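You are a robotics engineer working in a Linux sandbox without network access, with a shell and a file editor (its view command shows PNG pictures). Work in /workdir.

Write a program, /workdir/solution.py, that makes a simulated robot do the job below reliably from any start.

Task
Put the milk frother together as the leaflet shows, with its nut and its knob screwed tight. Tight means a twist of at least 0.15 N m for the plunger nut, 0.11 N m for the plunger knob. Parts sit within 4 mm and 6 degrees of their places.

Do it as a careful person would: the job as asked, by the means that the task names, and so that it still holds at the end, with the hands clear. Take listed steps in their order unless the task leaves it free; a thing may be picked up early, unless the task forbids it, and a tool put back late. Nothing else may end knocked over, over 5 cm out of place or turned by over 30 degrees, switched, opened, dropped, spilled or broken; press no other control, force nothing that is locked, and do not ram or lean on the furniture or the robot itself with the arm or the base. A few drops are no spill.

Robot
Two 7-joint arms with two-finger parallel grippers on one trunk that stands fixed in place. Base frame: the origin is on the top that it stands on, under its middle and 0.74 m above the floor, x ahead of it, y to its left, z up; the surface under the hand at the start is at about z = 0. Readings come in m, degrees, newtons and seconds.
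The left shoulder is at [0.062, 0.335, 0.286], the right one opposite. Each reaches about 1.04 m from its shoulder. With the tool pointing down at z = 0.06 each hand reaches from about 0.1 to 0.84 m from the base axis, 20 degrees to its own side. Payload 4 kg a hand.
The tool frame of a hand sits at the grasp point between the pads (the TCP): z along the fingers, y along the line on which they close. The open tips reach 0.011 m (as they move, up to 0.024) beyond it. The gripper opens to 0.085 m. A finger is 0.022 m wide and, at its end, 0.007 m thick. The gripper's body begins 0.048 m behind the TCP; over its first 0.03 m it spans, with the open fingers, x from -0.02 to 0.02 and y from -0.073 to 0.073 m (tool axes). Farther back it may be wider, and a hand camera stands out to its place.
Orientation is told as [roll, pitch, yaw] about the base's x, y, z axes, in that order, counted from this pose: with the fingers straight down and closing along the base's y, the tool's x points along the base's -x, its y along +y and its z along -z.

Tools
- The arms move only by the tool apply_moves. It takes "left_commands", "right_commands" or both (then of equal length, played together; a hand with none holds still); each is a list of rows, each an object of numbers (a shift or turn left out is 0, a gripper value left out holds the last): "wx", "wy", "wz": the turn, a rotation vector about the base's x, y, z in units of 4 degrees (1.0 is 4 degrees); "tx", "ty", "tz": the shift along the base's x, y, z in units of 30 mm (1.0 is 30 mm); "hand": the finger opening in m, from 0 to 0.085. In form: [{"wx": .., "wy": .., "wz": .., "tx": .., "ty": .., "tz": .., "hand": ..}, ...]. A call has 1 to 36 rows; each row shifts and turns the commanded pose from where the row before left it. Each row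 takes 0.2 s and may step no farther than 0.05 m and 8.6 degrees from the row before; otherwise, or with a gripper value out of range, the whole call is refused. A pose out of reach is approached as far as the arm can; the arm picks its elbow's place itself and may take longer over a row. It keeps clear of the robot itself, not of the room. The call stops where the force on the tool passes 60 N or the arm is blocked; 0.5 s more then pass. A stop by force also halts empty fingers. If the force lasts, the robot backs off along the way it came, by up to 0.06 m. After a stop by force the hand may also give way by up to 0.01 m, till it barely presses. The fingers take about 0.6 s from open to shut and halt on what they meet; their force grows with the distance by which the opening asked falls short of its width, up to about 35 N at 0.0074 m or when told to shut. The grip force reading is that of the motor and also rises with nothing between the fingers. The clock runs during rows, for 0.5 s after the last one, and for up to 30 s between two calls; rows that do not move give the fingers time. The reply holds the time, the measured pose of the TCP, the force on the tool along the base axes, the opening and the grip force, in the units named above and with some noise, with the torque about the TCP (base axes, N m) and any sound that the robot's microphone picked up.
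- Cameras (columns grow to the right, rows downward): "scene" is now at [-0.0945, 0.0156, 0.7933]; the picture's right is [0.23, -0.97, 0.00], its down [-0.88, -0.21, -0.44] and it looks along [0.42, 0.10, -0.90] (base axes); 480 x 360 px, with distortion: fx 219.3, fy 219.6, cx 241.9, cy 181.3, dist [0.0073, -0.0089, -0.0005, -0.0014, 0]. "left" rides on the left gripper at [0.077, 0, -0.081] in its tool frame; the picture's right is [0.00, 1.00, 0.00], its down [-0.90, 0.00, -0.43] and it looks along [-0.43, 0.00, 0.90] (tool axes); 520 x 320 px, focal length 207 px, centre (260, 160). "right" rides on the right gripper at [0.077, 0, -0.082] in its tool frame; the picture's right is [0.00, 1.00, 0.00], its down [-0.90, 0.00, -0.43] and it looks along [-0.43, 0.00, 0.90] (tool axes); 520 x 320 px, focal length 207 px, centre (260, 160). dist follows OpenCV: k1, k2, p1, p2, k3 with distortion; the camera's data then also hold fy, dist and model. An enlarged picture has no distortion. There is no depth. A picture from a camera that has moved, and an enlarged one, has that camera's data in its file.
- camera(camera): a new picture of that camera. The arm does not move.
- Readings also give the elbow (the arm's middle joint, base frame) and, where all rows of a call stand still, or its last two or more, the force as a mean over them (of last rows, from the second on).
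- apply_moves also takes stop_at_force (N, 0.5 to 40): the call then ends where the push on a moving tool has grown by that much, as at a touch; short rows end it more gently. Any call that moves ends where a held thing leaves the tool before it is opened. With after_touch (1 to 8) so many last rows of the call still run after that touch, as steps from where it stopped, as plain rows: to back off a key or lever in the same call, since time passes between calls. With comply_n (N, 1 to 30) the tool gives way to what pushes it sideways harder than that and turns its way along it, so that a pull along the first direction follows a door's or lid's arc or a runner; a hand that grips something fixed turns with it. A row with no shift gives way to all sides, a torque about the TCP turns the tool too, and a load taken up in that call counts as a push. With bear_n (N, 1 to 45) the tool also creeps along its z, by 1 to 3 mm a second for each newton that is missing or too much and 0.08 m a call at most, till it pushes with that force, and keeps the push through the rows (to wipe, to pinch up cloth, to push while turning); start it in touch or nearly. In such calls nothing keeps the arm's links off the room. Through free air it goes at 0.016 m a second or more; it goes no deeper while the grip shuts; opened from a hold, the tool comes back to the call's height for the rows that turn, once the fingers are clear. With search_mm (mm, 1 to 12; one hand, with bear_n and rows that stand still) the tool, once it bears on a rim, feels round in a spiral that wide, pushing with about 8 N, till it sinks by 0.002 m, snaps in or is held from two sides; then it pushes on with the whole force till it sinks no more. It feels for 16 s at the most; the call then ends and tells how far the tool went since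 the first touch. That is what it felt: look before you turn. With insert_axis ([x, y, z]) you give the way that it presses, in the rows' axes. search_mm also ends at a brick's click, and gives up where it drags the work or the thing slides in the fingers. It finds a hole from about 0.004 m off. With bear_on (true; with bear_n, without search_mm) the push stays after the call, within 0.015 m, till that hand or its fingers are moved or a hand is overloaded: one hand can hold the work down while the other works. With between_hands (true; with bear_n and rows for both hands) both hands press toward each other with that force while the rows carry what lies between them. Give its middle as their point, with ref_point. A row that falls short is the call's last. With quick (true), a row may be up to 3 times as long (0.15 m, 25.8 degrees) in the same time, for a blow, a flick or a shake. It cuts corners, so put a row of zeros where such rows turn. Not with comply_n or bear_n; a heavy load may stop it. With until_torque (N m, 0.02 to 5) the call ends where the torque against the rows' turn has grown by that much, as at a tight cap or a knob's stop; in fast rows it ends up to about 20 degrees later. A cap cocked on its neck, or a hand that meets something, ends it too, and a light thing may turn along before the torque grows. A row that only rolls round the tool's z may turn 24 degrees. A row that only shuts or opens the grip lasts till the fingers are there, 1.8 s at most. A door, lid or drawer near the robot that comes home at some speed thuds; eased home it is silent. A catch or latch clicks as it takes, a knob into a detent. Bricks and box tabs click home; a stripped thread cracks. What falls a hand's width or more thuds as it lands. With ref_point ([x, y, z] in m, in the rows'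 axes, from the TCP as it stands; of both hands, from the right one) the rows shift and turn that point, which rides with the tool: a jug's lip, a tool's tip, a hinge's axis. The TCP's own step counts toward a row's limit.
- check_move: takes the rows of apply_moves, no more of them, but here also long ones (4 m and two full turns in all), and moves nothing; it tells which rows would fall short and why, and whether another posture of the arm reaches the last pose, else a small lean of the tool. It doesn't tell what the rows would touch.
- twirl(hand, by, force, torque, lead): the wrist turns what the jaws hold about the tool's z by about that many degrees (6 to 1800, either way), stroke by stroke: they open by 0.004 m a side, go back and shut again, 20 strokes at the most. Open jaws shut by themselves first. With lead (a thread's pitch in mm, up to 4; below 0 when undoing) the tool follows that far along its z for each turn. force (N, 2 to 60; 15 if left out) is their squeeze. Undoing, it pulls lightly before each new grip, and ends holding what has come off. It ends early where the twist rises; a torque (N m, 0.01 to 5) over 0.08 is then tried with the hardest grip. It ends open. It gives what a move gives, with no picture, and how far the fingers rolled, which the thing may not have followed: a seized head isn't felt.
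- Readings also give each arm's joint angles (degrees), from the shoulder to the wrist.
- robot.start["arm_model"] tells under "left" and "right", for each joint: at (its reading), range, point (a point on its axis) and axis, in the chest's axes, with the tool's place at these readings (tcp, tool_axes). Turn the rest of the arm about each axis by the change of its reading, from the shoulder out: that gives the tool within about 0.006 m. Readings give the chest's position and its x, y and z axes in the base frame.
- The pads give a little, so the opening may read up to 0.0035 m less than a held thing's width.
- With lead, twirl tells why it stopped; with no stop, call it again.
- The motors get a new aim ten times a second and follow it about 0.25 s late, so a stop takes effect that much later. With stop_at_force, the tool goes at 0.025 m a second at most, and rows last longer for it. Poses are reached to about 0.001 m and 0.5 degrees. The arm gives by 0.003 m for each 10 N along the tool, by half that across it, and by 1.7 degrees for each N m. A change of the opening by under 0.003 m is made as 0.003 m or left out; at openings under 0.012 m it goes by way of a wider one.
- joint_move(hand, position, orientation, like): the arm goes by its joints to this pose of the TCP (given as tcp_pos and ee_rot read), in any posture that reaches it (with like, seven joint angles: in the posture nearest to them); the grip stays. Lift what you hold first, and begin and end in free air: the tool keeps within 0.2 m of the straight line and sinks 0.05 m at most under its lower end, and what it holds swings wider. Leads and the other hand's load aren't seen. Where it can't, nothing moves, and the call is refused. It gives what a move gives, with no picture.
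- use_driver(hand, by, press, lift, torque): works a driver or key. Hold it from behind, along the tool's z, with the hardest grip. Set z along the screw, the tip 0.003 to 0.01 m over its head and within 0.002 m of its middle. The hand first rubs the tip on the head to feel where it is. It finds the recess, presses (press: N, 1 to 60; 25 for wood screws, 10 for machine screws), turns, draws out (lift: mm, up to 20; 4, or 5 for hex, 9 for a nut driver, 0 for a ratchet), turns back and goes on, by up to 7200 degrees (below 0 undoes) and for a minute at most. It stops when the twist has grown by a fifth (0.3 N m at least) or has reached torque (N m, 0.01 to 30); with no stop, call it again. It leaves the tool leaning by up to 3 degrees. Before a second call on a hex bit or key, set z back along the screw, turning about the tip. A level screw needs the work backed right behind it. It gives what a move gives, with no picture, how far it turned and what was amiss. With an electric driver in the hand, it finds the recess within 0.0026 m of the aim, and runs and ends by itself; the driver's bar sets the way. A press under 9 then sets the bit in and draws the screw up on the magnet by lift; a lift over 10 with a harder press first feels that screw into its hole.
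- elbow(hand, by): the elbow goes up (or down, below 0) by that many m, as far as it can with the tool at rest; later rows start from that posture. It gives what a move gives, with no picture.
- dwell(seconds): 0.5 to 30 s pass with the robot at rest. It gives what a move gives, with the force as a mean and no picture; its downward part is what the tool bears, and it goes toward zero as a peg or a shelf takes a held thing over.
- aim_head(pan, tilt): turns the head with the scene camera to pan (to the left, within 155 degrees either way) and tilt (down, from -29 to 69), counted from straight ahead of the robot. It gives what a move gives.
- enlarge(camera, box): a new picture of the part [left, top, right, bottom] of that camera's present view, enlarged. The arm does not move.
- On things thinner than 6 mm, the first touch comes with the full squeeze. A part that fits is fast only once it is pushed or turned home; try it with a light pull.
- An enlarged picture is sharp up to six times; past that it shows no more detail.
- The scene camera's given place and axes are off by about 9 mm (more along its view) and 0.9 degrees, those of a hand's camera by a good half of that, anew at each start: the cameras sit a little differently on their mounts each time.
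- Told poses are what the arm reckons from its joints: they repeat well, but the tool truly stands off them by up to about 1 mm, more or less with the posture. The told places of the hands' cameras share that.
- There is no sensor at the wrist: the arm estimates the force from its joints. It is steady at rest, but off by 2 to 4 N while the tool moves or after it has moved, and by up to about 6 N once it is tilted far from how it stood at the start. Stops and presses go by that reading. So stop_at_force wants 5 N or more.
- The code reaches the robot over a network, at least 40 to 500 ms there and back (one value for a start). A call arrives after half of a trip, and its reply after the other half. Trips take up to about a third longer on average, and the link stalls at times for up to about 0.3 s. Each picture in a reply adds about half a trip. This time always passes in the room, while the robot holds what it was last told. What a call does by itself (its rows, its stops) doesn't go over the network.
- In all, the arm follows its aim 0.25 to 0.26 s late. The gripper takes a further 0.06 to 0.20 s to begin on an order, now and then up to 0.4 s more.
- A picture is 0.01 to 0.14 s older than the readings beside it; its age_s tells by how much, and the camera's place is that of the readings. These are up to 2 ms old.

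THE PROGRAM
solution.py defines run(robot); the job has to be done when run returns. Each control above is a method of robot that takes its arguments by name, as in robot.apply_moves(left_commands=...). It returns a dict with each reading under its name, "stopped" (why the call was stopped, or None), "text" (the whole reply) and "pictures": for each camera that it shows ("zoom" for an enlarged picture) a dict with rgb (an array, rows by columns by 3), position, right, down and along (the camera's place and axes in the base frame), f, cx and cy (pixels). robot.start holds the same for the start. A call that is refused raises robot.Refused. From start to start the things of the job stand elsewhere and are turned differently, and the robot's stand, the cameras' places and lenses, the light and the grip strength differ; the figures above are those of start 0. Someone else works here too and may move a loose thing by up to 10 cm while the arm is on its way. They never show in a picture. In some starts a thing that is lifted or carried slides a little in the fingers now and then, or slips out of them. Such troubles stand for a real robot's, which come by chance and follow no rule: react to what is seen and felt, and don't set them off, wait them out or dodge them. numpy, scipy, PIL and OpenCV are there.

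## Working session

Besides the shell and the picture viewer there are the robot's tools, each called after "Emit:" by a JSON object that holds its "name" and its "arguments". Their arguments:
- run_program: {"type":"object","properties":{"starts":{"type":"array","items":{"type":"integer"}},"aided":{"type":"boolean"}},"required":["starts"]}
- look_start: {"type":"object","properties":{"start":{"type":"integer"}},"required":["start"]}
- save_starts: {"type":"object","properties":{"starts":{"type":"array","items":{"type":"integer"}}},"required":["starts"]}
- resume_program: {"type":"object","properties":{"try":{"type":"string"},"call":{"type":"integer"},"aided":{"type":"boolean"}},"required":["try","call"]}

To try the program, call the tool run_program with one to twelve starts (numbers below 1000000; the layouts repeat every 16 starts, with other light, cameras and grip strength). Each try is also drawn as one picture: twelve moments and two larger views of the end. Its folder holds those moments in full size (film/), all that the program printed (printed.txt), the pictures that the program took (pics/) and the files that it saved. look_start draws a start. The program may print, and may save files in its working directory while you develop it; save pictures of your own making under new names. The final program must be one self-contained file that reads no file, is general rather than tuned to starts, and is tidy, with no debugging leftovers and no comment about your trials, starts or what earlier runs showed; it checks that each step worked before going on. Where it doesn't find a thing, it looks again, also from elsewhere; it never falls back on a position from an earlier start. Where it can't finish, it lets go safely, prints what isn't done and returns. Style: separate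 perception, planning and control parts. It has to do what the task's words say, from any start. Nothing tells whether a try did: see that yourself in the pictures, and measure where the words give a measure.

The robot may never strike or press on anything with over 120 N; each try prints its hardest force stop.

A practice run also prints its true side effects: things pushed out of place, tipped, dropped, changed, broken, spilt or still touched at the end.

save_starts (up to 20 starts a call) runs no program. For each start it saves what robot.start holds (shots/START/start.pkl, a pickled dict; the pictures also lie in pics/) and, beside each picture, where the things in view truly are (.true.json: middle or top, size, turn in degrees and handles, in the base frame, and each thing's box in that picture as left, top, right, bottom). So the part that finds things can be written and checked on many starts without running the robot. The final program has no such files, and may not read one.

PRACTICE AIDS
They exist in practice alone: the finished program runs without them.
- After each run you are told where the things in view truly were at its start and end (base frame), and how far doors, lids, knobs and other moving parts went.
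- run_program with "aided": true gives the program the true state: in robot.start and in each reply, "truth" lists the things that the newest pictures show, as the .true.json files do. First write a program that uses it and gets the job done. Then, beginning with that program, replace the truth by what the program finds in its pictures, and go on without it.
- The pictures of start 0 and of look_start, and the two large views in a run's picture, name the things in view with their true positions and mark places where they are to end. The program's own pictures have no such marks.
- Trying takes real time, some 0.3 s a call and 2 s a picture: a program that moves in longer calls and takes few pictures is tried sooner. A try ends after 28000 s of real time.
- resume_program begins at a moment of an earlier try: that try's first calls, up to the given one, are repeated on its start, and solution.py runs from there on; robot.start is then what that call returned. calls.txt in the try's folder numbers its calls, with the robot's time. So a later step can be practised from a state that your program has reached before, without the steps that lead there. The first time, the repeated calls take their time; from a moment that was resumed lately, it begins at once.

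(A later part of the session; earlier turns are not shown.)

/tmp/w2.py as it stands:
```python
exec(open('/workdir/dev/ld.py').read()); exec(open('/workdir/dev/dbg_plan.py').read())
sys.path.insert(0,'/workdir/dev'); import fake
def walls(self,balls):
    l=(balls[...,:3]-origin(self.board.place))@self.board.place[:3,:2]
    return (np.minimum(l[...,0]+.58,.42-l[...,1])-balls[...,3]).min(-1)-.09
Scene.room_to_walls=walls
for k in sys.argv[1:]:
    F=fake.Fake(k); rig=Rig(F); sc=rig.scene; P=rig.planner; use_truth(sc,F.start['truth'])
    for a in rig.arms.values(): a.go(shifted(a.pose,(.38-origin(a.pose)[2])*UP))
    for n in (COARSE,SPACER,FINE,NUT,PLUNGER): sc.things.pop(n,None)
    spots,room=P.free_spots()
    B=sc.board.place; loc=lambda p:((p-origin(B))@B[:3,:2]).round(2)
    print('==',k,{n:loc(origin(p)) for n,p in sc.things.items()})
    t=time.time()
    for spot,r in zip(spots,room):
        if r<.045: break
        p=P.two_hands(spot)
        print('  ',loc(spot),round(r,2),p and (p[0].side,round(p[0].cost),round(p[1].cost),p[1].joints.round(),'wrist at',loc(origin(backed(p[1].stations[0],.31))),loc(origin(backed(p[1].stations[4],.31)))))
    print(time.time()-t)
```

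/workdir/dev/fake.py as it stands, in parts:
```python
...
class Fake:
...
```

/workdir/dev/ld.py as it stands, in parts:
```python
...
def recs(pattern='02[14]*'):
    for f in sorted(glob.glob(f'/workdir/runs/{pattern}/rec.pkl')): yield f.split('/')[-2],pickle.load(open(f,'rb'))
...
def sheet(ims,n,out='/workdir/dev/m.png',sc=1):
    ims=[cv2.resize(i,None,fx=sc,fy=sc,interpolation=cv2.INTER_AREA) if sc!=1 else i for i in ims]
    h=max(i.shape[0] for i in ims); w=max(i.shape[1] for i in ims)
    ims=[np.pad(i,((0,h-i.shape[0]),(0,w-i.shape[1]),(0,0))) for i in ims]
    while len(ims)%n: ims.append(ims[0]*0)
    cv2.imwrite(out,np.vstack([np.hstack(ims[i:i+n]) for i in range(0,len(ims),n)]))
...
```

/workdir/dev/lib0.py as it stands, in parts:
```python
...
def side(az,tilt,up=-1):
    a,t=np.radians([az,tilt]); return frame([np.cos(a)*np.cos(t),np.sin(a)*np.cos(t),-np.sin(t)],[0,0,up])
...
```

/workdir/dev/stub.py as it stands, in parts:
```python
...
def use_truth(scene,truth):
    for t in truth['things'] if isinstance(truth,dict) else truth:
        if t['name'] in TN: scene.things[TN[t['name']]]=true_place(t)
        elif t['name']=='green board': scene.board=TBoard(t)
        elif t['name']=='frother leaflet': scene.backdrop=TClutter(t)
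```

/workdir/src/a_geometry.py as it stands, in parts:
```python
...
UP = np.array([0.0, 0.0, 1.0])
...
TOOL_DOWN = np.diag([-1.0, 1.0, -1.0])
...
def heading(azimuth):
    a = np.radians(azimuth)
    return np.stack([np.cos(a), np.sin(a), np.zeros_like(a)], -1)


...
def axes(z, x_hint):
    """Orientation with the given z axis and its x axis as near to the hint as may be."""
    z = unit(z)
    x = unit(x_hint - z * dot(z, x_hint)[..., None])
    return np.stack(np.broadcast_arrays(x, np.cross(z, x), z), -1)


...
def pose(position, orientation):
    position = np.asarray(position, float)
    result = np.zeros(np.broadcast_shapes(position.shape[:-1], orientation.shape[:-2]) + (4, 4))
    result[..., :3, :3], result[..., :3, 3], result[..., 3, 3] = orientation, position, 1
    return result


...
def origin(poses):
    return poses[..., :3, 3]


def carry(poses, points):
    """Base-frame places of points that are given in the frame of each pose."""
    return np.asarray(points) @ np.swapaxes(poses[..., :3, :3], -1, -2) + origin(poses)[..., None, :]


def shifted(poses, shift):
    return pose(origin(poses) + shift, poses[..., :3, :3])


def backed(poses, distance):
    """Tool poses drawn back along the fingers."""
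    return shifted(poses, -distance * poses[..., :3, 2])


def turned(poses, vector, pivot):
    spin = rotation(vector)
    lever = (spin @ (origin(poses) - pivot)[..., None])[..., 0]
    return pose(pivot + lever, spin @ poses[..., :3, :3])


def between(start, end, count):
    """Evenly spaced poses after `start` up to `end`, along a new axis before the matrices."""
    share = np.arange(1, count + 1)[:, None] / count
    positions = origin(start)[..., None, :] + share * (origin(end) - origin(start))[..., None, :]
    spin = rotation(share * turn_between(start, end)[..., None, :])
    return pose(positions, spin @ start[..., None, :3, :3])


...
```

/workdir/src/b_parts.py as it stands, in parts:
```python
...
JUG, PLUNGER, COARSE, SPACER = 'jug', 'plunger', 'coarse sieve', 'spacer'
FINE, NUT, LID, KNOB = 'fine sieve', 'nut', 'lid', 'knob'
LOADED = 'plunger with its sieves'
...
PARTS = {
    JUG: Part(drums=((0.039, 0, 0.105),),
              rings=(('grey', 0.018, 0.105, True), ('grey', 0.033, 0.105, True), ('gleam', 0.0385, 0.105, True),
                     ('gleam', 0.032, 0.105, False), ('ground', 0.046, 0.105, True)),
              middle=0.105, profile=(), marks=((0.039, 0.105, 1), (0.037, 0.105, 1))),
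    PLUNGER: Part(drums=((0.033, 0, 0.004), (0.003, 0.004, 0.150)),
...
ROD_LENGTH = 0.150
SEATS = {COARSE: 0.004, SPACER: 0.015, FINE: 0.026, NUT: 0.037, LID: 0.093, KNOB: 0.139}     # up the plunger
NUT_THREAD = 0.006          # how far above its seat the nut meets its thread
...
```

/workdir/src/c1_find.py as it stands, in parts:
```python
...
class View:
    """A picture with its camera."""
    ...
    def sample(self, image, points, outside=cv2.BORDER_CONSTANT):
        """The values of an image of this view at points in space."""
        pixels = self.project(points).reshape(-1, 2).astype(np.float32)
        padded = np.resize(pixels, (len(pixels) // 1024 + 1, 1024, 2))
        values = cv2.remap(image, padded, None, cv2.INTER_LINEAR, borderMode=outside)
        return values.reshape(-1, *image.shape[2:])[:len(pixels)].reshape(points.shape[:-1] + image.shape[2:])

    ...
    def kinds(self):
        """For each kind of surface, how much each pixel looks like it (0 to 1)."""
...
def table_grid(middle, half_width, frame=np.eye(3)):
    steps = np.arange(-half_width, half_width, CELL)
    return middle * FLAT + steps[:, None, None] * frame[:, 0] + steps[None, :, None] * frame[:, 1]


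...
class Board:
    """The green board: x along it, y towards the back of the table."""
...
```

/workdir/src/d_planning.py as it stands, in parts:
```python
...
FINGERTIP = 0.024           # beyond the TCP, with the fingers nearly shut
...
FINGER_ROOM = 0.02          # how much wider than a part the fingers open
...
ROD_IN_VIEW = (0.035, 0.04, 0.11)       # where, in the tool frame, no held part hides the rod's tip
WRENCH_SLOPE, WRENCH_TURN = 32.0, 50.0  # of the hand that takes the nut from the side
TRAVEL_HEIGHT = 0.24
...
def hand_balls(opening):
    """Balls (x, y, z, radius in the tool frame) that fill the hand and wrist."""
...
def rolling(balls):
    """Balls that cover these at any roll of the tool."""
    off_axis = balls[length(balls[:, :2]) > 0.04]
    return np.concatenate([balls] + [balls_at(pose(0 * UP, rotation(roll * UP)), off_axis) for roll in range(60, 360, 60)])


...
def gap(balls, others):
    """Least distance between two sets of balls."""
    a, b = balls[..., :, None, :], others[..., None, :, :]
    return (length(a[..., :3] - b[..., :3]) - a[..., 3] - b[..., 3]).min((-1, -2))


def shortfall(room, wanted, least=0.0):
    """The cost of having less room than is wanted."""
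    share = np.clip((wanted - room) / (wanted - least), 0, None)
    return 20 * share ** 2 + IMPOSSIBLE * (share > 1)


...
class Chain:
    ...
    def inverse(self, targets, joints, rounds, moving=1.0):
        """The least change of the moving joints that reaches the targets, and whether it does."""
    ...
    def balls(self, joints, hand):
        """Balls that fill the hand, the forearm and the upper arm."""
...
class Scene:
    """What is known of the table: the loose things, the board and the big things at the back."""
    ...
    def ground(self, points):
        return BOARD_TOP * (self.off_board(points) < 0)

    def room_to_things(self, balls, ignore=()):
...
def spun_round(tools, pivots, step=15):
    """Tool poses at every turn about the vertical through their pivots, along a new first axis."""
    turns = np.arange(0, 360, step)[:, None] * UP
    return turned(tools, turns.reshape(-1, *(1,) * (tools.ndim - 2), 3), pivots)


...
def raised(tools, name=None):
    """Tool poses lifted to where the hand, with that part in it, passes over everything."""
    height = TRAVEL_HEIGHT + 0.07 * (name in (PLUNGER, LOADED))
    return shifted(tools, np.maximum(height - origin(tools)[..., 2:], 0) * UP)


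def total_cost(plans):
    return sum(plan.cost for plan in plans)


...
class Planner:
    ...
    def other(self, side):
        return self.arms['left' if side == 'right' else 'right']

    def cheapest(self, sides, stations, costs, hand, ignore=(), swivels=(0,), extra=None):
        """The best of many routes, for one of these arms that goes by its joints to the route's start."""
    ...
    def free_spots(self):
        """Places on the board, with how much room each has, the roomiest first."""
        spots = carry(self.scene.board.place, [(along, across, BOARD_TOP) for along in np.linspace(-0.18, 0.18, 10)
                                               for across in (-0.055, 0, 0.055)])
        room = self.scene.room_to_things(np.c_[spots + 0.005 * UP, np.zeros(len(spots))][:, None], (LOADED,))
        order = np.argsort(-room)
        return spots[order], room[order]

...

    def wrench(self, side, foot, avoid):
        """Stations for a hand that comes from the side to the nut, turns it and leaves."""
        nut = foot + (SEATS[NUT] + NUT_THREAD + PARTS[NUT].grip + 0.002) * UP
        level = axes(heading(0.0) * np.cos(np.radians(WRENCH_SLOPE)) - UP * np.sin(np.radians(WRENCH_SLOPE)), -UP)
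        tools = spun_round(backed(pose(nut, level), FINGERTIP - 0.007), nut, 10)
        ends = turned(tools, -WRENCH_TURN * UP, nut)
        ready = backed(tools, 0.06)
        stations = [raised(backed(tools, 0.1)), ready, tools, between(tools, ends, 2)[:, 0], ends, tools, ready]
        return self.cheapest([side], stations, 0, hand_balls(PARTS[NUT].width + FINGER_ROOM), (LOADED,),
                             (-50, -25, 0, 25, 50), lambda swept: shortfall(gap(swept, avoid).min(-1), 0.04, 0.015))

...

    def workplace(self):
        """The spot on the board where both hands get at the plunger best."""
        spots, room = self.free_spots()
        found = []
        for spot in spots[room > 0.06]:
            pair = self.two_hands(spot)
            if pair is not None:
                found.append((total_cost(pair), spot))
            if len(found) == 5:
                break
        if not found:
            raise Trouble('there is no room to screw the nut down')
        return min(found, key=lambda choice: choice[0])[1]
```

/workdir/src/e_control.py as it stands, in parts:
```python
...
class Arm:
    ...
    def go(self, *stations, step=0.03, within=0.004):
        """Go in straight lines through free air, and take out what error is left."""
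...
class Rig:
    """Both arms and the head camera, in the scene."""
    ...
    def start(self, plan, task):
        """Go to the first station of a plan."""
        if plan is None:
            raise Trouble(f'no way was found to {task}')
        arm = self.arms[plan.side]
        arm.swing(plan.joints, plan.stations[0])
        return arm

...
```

```bash
cd /workdir && python - <<'EOF'
import re
p='src/d_planning.py'; s=open(p).read()
a=s.index("    def wrench(self"); 
s=s[:a]+'''    def twirl(self, side, foot):
        """Stations for a hand that turns the rod from above: over it, at it."""
        tools = spun_round(pose(foot + (ROD_LENGTH - 0.004) * UP, TOOL_DOWN), foot, 60)
        return self.cheapest([side], [shifted(tools, 0.11 * UP), tools], 0, rolling(hand_balls(0.02)), (LOADED,))

    def wrench(self, top, foot):
        """Stations for the other hand, which comes from the side to the nut, turns it and leaves."""
        chain, hand = self.arms[top.side].chain, rolling(hand_balls(0.02))
        waiting, working = (chain.balls(chain.inverse(tool, top.joints, 10)[0], hand) for tool in top.stations)

        def crowding(swept):
            low = swept[..., 0, 2] < 0.1
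            return shortfall(np.where(low, gap(swept, working), gap(swept, waiting)).min(-1), 0.04, 0.015)

        nut = foot + (SEATS[NUT] + NUT_THREAD + PARTS[NUT].grip + 0.002) * UP
        level = axes(heading(0.0) * np.cos(np.radians(WRENCH_SLOPE)) - UP * np.sin(np.radians(WRENCH_SLOPE)), -UP)
        tools = spun_round(backed(pose(nut, level), FINGERTIP - 0.007), nut, 5)
        ready, ends = backed(tools, 0.06), turned(tools, -WRENCH_TURN * UP, nut)
        stations = [raised(backed(tools, 0.13)), ready, tools, between(tools, ends, 2)[:, 0], ends, tools, ready]
        return self.cheapest([self.other(top.side).side], stations, 0, hand_balls(PARTS[NUT].width + FINGER_ROOM),
                             (LOADED,), (-50, -25, 0, 25, 50), crowding)

    def two_hands(self, foot):
        """Plans for a hand on the rod and a hand on the nut, with the plunger standing there."""
        tops = [self.twirl(side, foot) for side in self.arms]
        pairs = [(top, self.wrench(top, foot)) for top in tops if top is not None]
        return min((pair for pair in pairs if pair[1] is not None), key=total_cost, default=None)

'''+s[s.index("    def workplace(self"):]
s=s.replace("WRENCH_SLOPE, WRENCH_TURN = 32.0, 50.0","WRENCH_SLOPE, WRENCH_TURN = 32.0, 25.0")
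s=s.replace("for across in (-0.055, 0, 0.055)])","for across in (-0.06, 0, 0.06)])")
open(p,'w').write(s)
EOF
python /tmp/w2.py 4 0 1 6 11
```

```text
== 4 {'jug': array([-0.,  0.]), 'lid': array([0.11, 0.05]), 'knob': array([0.29, 0.04])}
   [-0.18 -0.06] 0.15 ('left', 2, 13, array([ 30.,  58.,   0.,  52., 122., -83., 109.]), 'wrist at', array([-0.11,  0.32]), array([-0.02,  0.17]))
   [-0.18  0.06] 0.15 ('left', 2, 81, array([ 51.,  46.,  50.,  96., -94.,  87., -54.]), 'wrist at', array([0.07, 0.36]), array([0.07, 0.18]))
   [-0.18  0.  ] 0.14 ('left', 2, 62, array([ 25.,  51.,   0.,  68., 119., -76., 115.]), 'wrist at', array([-0.05,  0.36]), array([0.02, 0.2 ]))
   [-0.14 -0.06] 0.11 ('left', 2, 29, array([  38.,   64.,   25.,   42.,  104., -103.,  113.]), 'wrist at', array([-0.14,  0.33]), array([-0.02,  0.19]))
   [-0.14  0.06] 0.11 ('right', 10, 8, array([-27.,  45.,   0.,  80., -40.,  99., -38.]), 'wrist at', array([-0.48, -0.13]), array([-0.42,  0.04]))
   [-0.14  0.  ] 0.1 None
   [ 0.18 -0.06] 0.09 ('left', 4, 28, array([ 25.,  36.,   0., 100., -44.,  88., -35.]), 'wrist at', array([0.08, 0.31]), array([0.23, 0.21]))
   [-0.1  -0.06] 0.08 ('right', 3, 8, array([-50.,  56., -50.,  77.,  -4., 101., -53.]), 'wrist at', array([-0.48, -0.13]), array([-0.37,  0.01]))
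   [-0.1   0.06] 0.08 ('right', 2, 8, array([-20.,  46.,   0.,  77., -38., 102., -37.]), 'wrist at', array([-0.46, -0.07]), array([-0.38,  0.08]))
   [ 0.14 -0.06] 0.08 ('left', 4, 44, array([ 21.,  31.,   0., 110., -52.,  79., -36.]), 'wrist at', array([0.14, 0.33]), array([0.26, 0.19]))
   [ 0.1  -0.06] 0.07 None
   [-0.1 -0. ] 0.06 ('right', 2, 8, array([-43.,  59., -50.,  71.,  -6., 100., -58.]), 'wrist at', array([-0.48, -0.07]), array([-0.37,  0.07]))
   [ 0.18 -0.  ] 0.05 ('right', 2, 25, array([ 10.,  60., -50.,  67.,  -3., 105., -56.]), 'wrist at', array([-0.09,  0.27]), array([0.09, 0.26]))
   [ 0.06 -0.06] 0.05 None
   [-0.06 -0.06] 0.05 ('right', 2, 9, array([-35.,  36.,   0.,  99., -30.,  97., -24.]), 'wrist at', array([-0.41, -0.22]), array([-0.34, -0.06]))
16.12311840057373
== 0 {'jug': array([-0.,  0.]), 'lid': array([0.22, 0.04]), 'knob': array([ 0.28, -0.05])}
   [-0.18 -0.06] 0.15 ('left', 3, 25, array([  48.,   69.,   50.,   37., -102.,  100.,  -78.]), 'wrist at', array([-0.11,  0.32]), array([-0.02,  0.17]))
   [-0.18  0.06] 0.15 None
   [-0.18  0.  ] 0.14 None
   [-0.14 -0.06] 0.11 ('left', 3, 57, array([  41.,   75.,   50.,   17., -105.,  106.,  -84.]), 'wrist at', array([-0.14,  0.33]), array([-0.02,  0.19]))
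   [-0.14  0.06] 0.11 None
   [-0.14  0.  ] 0.1 None
   [ 0.14 -0.06] 0.09 ('left', 17, 16, array([ 32.,  40.,   0.,  91., -52.,  85., -45.]), 'wrist at', array([0.07, 0.32]), array([0.21, 0.21]))
   [ 0.1  -0.06] 0.08 ('left', 18, 32, array([ 64.,  35.,  50., 117., 101., -91., 147.]), 'wrist at', array([0.2 , 0.31]), array([0.28, 0.15]))
   [0.1  0.06] 0.08 None
   [-0.1  -0.06] 0.08 None
   [-0.1   0.06] 0.08 None
   [ 0.18 -0.06] 0.06 ('left', 10, 13, array([ 38.,  49.,   0.,  72., -44., 100., -44.]), 'wrist at', array([-0.01,  0.28]), array([0.16, 0.22]))
   [0.1 0. ] 0.06 None
   [-0.1 -0. ] 0.06 None
   [0.14 0.  ] 0.05 ('left', 3, 64, array([  33.,   55.,    0.,   58.,  138., -108.,  134.]), 'wrist at', array([-0.05,  0.34]), array([0.12, 0.28]))
   [ 0.06 -0.06] 0.05 ('left', 14, 54, array([ 64.,  15.,  25., 142.,  66., -51., 151.]), 'wrist at', array([0.33, 0.21]), array([0.32, 0.03]))
   [0.14 0.06] 0.05 None
   [-0.06 -0.06] 0.05 None
8.737197160720825
== 1 {'jug': array([0., 0.]), 'lid': array([0.24, 0.07]), 'knob': array([ 0.29, -0.03])}
   [-0.18 -0.06] 0.15 None
   [-0.18  0.06] 0.15 ('left', 3, 69, array([ 29.,  49.,   0.,  71., -52.,  90., -54.]), 'wrist at', array([0.07, 0.36]), array([0.07, 0.18]))
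   [-0.18  0.  ] 0.14 ('right', 24, 14, array([-32.,  39., -25.,  98., -14.,  96., -30.]), 'wrist at', array([-0.43,  0.3 ]), array([-0.25,  0.27]))
   [-0.14 -0.06] 0.11 ('left', 33, 46, array([ 35.,  72., -50.,  32.,  -6., 113., -69.]), 'wrist at', array([-0.14,  0.33]), array([-0.02,  0.19]))
   [ 0.14 -0.06] 0.11 ('right', 6, 16, array([ 27.,  54., -25.,  65., -27.,  98., -54.]), 'wrist at', array([0.07, 0.32]), array([0.21, 0.21]))
   [-0.14  0.06] 0.11 ('left', 3, 70, array([ 26.,  47.,   0.,  76., -51.,  90., -50.]), 'wrist at', array([0.11, 0.36]), array([0.11, 0.18]))
   [-0.14  0.  ] 0.1 ('right', 7, 16, array([ -7.,  37.,   0.,  97., -24., 100., -20.]), 'wrist at', array([-0.36,  0.32]), array([-0.19,  0.27]))
   [ 0.18 -0.06] 0.09 ('right', 18, 12, array([ 34.,  41.,   0.,  88., -49.,  88., -44.]), 'wrist at', array([-0.01,  0.28]), array([0.16, 0.22]))
   [ 0.14 -0.  ] 0.08 ('right', 3, 40, array([ 27.,  45.,   0.,  81., -45.,  94., -43.]), 'wrist at', array([-0.05,  0.34]), array([0.12, 0.28]))
   [0.1  0.06] 0.08 None
   [ 0.1  -0.06] 0.08 ('left', 5, 17, array([ 15.,  37.,   0.,  97., -29.,  97., -25.]), 'wrist at', array([0.23, 0.3 ]), array([0.3 , 0.14]))
   [-0.1  -0.06] 0.08 ('right', 9, 14, array([-11.,  28.,   0., 117., -28.,  89., -19.]), 'wrist at', array([-0.37,  0.21]), array([-0.19,  0.2 ]))
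   [-0.1   0.06] 0.08 None
   [0.1 0. ] 0.06 ('left', 5, 46, array([ 10.,  41.,   0.,  89., -30., 101., -27.]), 'wrist at', array([0.26, 0.35]), array([0.31, 0.18]))
   [-0.1 -0. ] 0.06 ('right', 4, 11, array([-10.,  33.,   0., 106., -29.,  94., -23.]), 'wrist at', array([-0.37,  0.27]), array([-0.19,  0.26]))
   [0.14 0.06] 0.05 None
   [ 0.18 -0.  ] 0.05 ('right', 5, 14, array([ 29.,  43.,   0.,  83., -49.,  89., -46.]), 'wrist at', array([-0.04,  0.32]), array([0.13, 0.27]))
   [-0.06 -0.06] 0.05 None
   [ 0.06 -0.06] 0.05 None
18.19545006752014
== 6 {'jug': array([ 0.01, -0.02]), 'lid': array([0.14, 0.05]), 'knob': array([ 0.27, -0.07])}
   [-0.18  0.06] 0.15 None
   [-0.18 -0.06] 0.15 None
   [-0.18 -0.  ] 0.15 None
   [-0.14 -0.06] 0.11 None
   [-0.14  0.06] 0.11 None
   [-0.14 -0.  ] 0.11 None
   [-0.1  -0.06] 0.08 None
   [ 0.18 -0.06] 0.08 ('right', 2, 25, array([  9.,  61., -50.,  64.,  -5., 105., -59.]), 'wrist at', array([0.15, 0.33]), array([0.27, 0.2 ]))
   [-0.1   0.06] 0.07 ('right', 9, 9, array([-59.,  28.,   0., 115., -34.,  87., -23.]), 'wrist at', array([-0.48, -0.01]), array([-0.37,  0.13]))
   [-0.1  0. ] 0.07 ('right', 10, 9, array([-64.,  49., -50.,  93.,  -4.,  95., -48.]), 'wrist at', array([-0.44,  0.19]), array([-0.26,  0.23]))
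   [ 0.14 -0.06] 0.07 ('right', 2, 60, array([ 12.,  63., -50.,  60.,  -0., 112., -54.]), 'wrist at', array([0.17, 0.33]), array([0.28, 0.18]))
   [ 0.1  -0.06] 0.06 None
8.49685263633728
== 11 {'jug': array([ 0.04, -0.  ]), 'lid': array([0.18, 0.06]), 'knob': array([ 0.17, -0.06])}
   [-0.18  0.06] 0.17 ('left', 2, 14, array([ 41.,  57.,   0.,  54., -61.,  75., -75.]), 'wrist at', array([0.14, 0.28]), array([0.09, 0.11]))
   [-0.18 -0.06] 0.15 None
   [-0.18 -0.  ] 0.15 ('left', 7, 20, array([ 44.,  68.,   0.,  29., -58.,  91., -81.]), 'wrist at', array([0.07, 0.3 ]), array([0.07, 0.12]))
   [-0.14  0.06] 0.13 ('left', 2, 20, array([ 38.,  58.,   0.,  51., -59.,  82., -72.]), 'wrist at', array([0.16, 0.31]), array([0.13, 0.13]))
   [-0.14 -0.06] 0.11 None
   [-0.14 -0.  ] 0.11 ('left', 11, 42, array([ 42.,  70.,   0.,  25., -57.,  98., -79.]), 'wrist at', array([0.08, 0.32]), array([0.1 , 0.14]))
   [-0.1   0.06] 0.1 ('left', 2, 34, array([ 55.,  61.,  50.,  60., -94., 105., -62.]), 'wrist at', array([0.2 , 0.31]), array([0.17, 0.13]))
   [-0.06  0.06] 0.07 None
   [-0.1  -0.06] 0.07 None
   [-0.1  0. ] 0.07 None
   [-0.02  0.06] 0.05 ('right', 2, 9, array([-49.,  30.,   0., 112., -34.,  89., -24.]), 'wrist at', array([-0.41,  0.06]), array([-0.27,  0.18]))
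   [ 0.1  -0.06] 0.05 ('left', 5, 43, array([ 22.,  32.,   0., 107., -56.,  77., -40.]), 'wrist at', array([0.4 , 0.19]), array([0.37, 0.01]))
4.792612791061401
```

```bash
cd /workdir && cat > /tmp/w4.py <<'EOF'
exec(open('/workdir/dev/ld.py').read()); exec(open('/workdir/dev/dbg_plan.py').read())
sys.path.insert(0,'/workdir/dev'); import fake
def walls(self,balls):
    l=(balls[...,:3]-origin(self.board.place))@self.board.place[:3,:2]
    return (np.minimum(l[...,0]+.58,.42-l[...,1])-balls[...,3]).min(-1)-.09
Scene.room_to_walls=walls
for k in sys.argv[1:]:
    F=fake.Fake(k); rig=Rig(F); sc=rig.scene; P=rig.planner; use_truth(sc,F.start['truth'])
    for a in rig.arms.values(): a.go(shifted(a.pose,(.38-origin(a.pose)[2])*UP))
    for n in (COARSE,SPACER,FINE,NUT,PLUNGER): sc.things.pop(n,None)
    B=sc.board.place; loc=lambda p:((p-origin(B))@B[:3,:2]).round(2)
    print('==',k,{n:loc(origin(p)) for n,p in sc.things.items()},'feet',[loc(a.chain.foot) for a in rig.arms.values()],[ (t['size'],loc(np.array(t['centre']))) for t in F.start['truth'] if 'leaf' in t['name']])
    xs=np.arange(-.3,.42,.06)
    print('      '+''.join('%6.2f'%x for x in xs))
    for y in (.06,0,-.06,-.15,-.21):
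        row=''
        for x in xs:
            spot=carry(B,[(x,y,0)])[0]; spot[2]=sc.ground(spot)
            r=sc.room_to_things(np.r_[spot+.005*UP,0][None])
            if r<.045: row+='     #'; continue
            p=P.two_hands(spot)
            row+='     -' if p is None else '%5d%s'%(total_cost(p),p[1].side[0])
        print('%6.2f'%y+row,flush=True)
EOF
(python /tmp/w4.py 0 4 1 > /tmp/a.txt &  python /tmp/w4.py 6 11 10 14 > /tmp/b.txt; wait); cat /tmp/a.txt /tmp/b.txt
```

```text
== 0 {'jug': array([-0.,  0.]), 'lid': array([0.22, 0.04]), 'knob': array([ 0.28, -0.05])} feet [array([ 0.1 , -0.26]), array([0.57, 0.21])] [([0.42, 0.193, 0.265], array([-0.05,  0.25]))]
       -0.30 -0.24 -0.18 -0.12 -0.06  0.00  0.06  0.12  0.18  0.24  0.30  0.36
  0.06   11r   15r     -     -     #     #     #     -     #     #     #   13l
  0.00   11r   15r     -     -     #     #     #     -     #     #     #     -
 -0.06   12r   16r   28r     -     -     #   67r   48r   23r     #     #     -
 -0.15   19r   16r   41r     -     -     -     -     -     -     -     -     -
 -0.21   21r   18r   15r   38r     -     -     -     -     -     -  108r     -
== 4 {'jug': array([-0.,  0.]), 'lid': array([0.11, 0.05]), 'knob': array([0.29, 0.04])} feet [array([ 0.05, -0.31]), array([0.52, 0.16])] [([0.42, 0.193, 0.265], array([-0.  ,  0.28]))]
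       -0.30 -0.24 -0.18 -0.12 -0.06  0.00  0.06  0.12  0.18  0.24  0.30  0.36
  0.06    8r   12r   83r   10l     #     #     #     #     #     #     #     -
  0.00    8r   15r   64r   11l     #     #     #     #   26l   17l     #   51l
 -0.06   11r   13r   15r     -   10l     #     -   71r   31r     -     -     -
 -0.15   13r   11r   15r   70r  111r     -     -     -   25l     -     -     -
 -0.21   13r   11r   14r   44r     -     -     -     -     -   80r     -     -
== 1 {'jug': array([0., 0.]), 'lid': array([0.24, 0.07]), 'knob': array([ 0.29, -0.03])} feet [array([-0.3 , -0.16]), array([ 0.36, -0.16])] [([0.42, 0.193, 0.265], array([-0.03,  0.28]))]
       -0.30 -0.24 -0.18 -0.12 -0.06  0.00  0.06  0.12  0.18  0.24  0.30  0.36
  0.06   23r   21r   72r     -     #     #     #     -     #     #     #   28l
  0.00     -     -   38l   18l     #     #     #   78r   19l     #     #     -
 -0.06     -     -     -   37l     -     #     -   23r   30l     #     #     -
 -0.15     -     -     -     -     -     -     -     -     -     -     -     -
 -0.21     -     -     -   94r     -     -     -     -     -     -     -     -
== 6 {'jug': array([ 0.01, -0.02]), 'lid': array([0.14, 0.05]), 'knob': array([ 0.27, -0.07])} feet [array([-0.15, -0.21]), array([ 0.51, -0.21])] [([0.42, 0.193, 0.265], array([-0.01,  0.25]))]
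       -0.30 -0.24 -0.18 -0.12 -0.06  0.00  0.06  0.12  0.18  0.24  0.30  0.36
  0.06   12r   16r     -     -     #     #     #     #     #   62l   31l   10l
  0.00   16r   22r     -   32l     #     #     #     #     #   37l   10l   11l
 -0.06   35r     -     -     -     #     #     #     -   27l     #     #   22l
 -0.15     -     -     -     -     -     -   37r   14l   41l   10l   18l     -
 -0.21     -     -     -     -     -     -   47l     -     -     -   56l     -
== 11 {'jug': array([ 0.04, -0.  ]), 'lid': array([0.18, 0.06]), 'knob': array([ 0.17, -0.06])} feet [array([-0.1 , -0.21]), array([ 0.56, -0.21])] [([0.42, 0.193, 0.265], array([-0.04,  0.26]))]
       -0.30 -0.24 -0.18 -0.12 -0.06  0.00  0.06  0.12  0.18  0.24  0.30  0.36
  0.06   16r   11r   16r   23r     -     #     #     #     #     #   10l    9l
  0.00   16r   17r   27r     -     #     #     #     #     #     #   13l    8l
 -0.06   20r   38r     -     -     #     #     #     #     #   36r    9l   10l
 -0.15     -     -     -     -     -     -     -   65r   17l   40l    9l   23l
 -0.21     -     -     -     -     -     -     -     -     -     -     -   33l
== 10 {'jug': array([0.03, 0.04]), 'lid': array([0.24, 0.05]), 'knob': array([ 0.2 , -0.06])} feet [array([ 0.1 , -0.26]), array([0.57, 0.21])] [([0.42, 0.193, 0.265], array([-0.03,  0.28]))]
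       -0.30 -0.24 -0.18 -0.12 -0.06  0.00  0.06  0.12  0.18  0.24  0.30  0.36
  0.06   10r   10r   44r   78r    9l     #     #     -     #     #     #   14l
  0.00   11r   11r   40r   89r   13l     #     #     #     #     #     #     -
 -0.06   11r   12r   16r   34r     -   12l     #     -     #     #     -     -
 -0.15   17r   14r   13r   36r     -     -     -     -     -     -     -     -
 -0.21   20r   17r   13r   19r     -     -     -     -     -     -  106r     -
== 14 {'jug': array([-0.03,  0.03]), 'lid': array([0.14, 0.05]), 'knob': array([ 0.17, -0.04])} feet [array([-0.01, -0.29]), array([0.52, 0.1 ])] [([0.42, 0.193, 0.265], array([0.  , 0.29]))]
       -0.30 -0.24 -0.18 -0.12 -0.06  0.00  0.06  0.12  0.18  0.24  0.30  0.36
  0.06   11r   29r   57r   10l     #     #     #     #     #   66l   32l     -
  0.00   11r   24r   66r   10l     #     #     #     #     #   28l   12l   31l
 -0.06   12r   16r   41r   15l   10l     -     -     #     #     -     -     -
 -0.15   13r   13r   65r     -     -     -     -     -     -     -     -     -
 -0.21   14r   17r     -     -     -     -     -     -   69r     -     -     -
```

```bash
cd /workdir && cat > /tmp/v2.py <<'EOF'
exec(open('/workdir/dev/ld.py').read())
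ims=[]
for name,rec in recs():
    r=[r for r in rec if r['cam']=='scene'][0]
    v=View(r['picture']); b=Board(v)
    grid=table_grid(origin(b.place),.75,b.place[:3,:3])
    rgb=v.sample(v.rgb,grid); g=v.sample(v.kinds['ground'],grid)
    bare=cv2.medianBlur(np.uint8(g>.5),25)
    im=np.ascontiguousarray(rgb[...,::-1]).clip(0,255).astype(np.uint8)
    cs,_=cv2.findContours(bare,cv2.RETR_LIST,cv2.CHAIN_APPROX_SIMPLE); cv2.drawContours(im,cs,-1,(255,0,255),2)
    for d in (.42,.58,.6): cv2.rectangle(im,(int(375-d/.002),)*2,(int(375+d/.002),)*2,(0,255,255),1)
    im=np.ascontiguousarray(im.transpose(1,0,2)[::-1]); cv2.putText(im,name,(5,40),0,1.3,(0,255,255),2); ims.append(im)
print(len(ims)); sheet(ims[:16],4,sc=.5)
EOF
python /tmp/v2.py
```

```text
16
```

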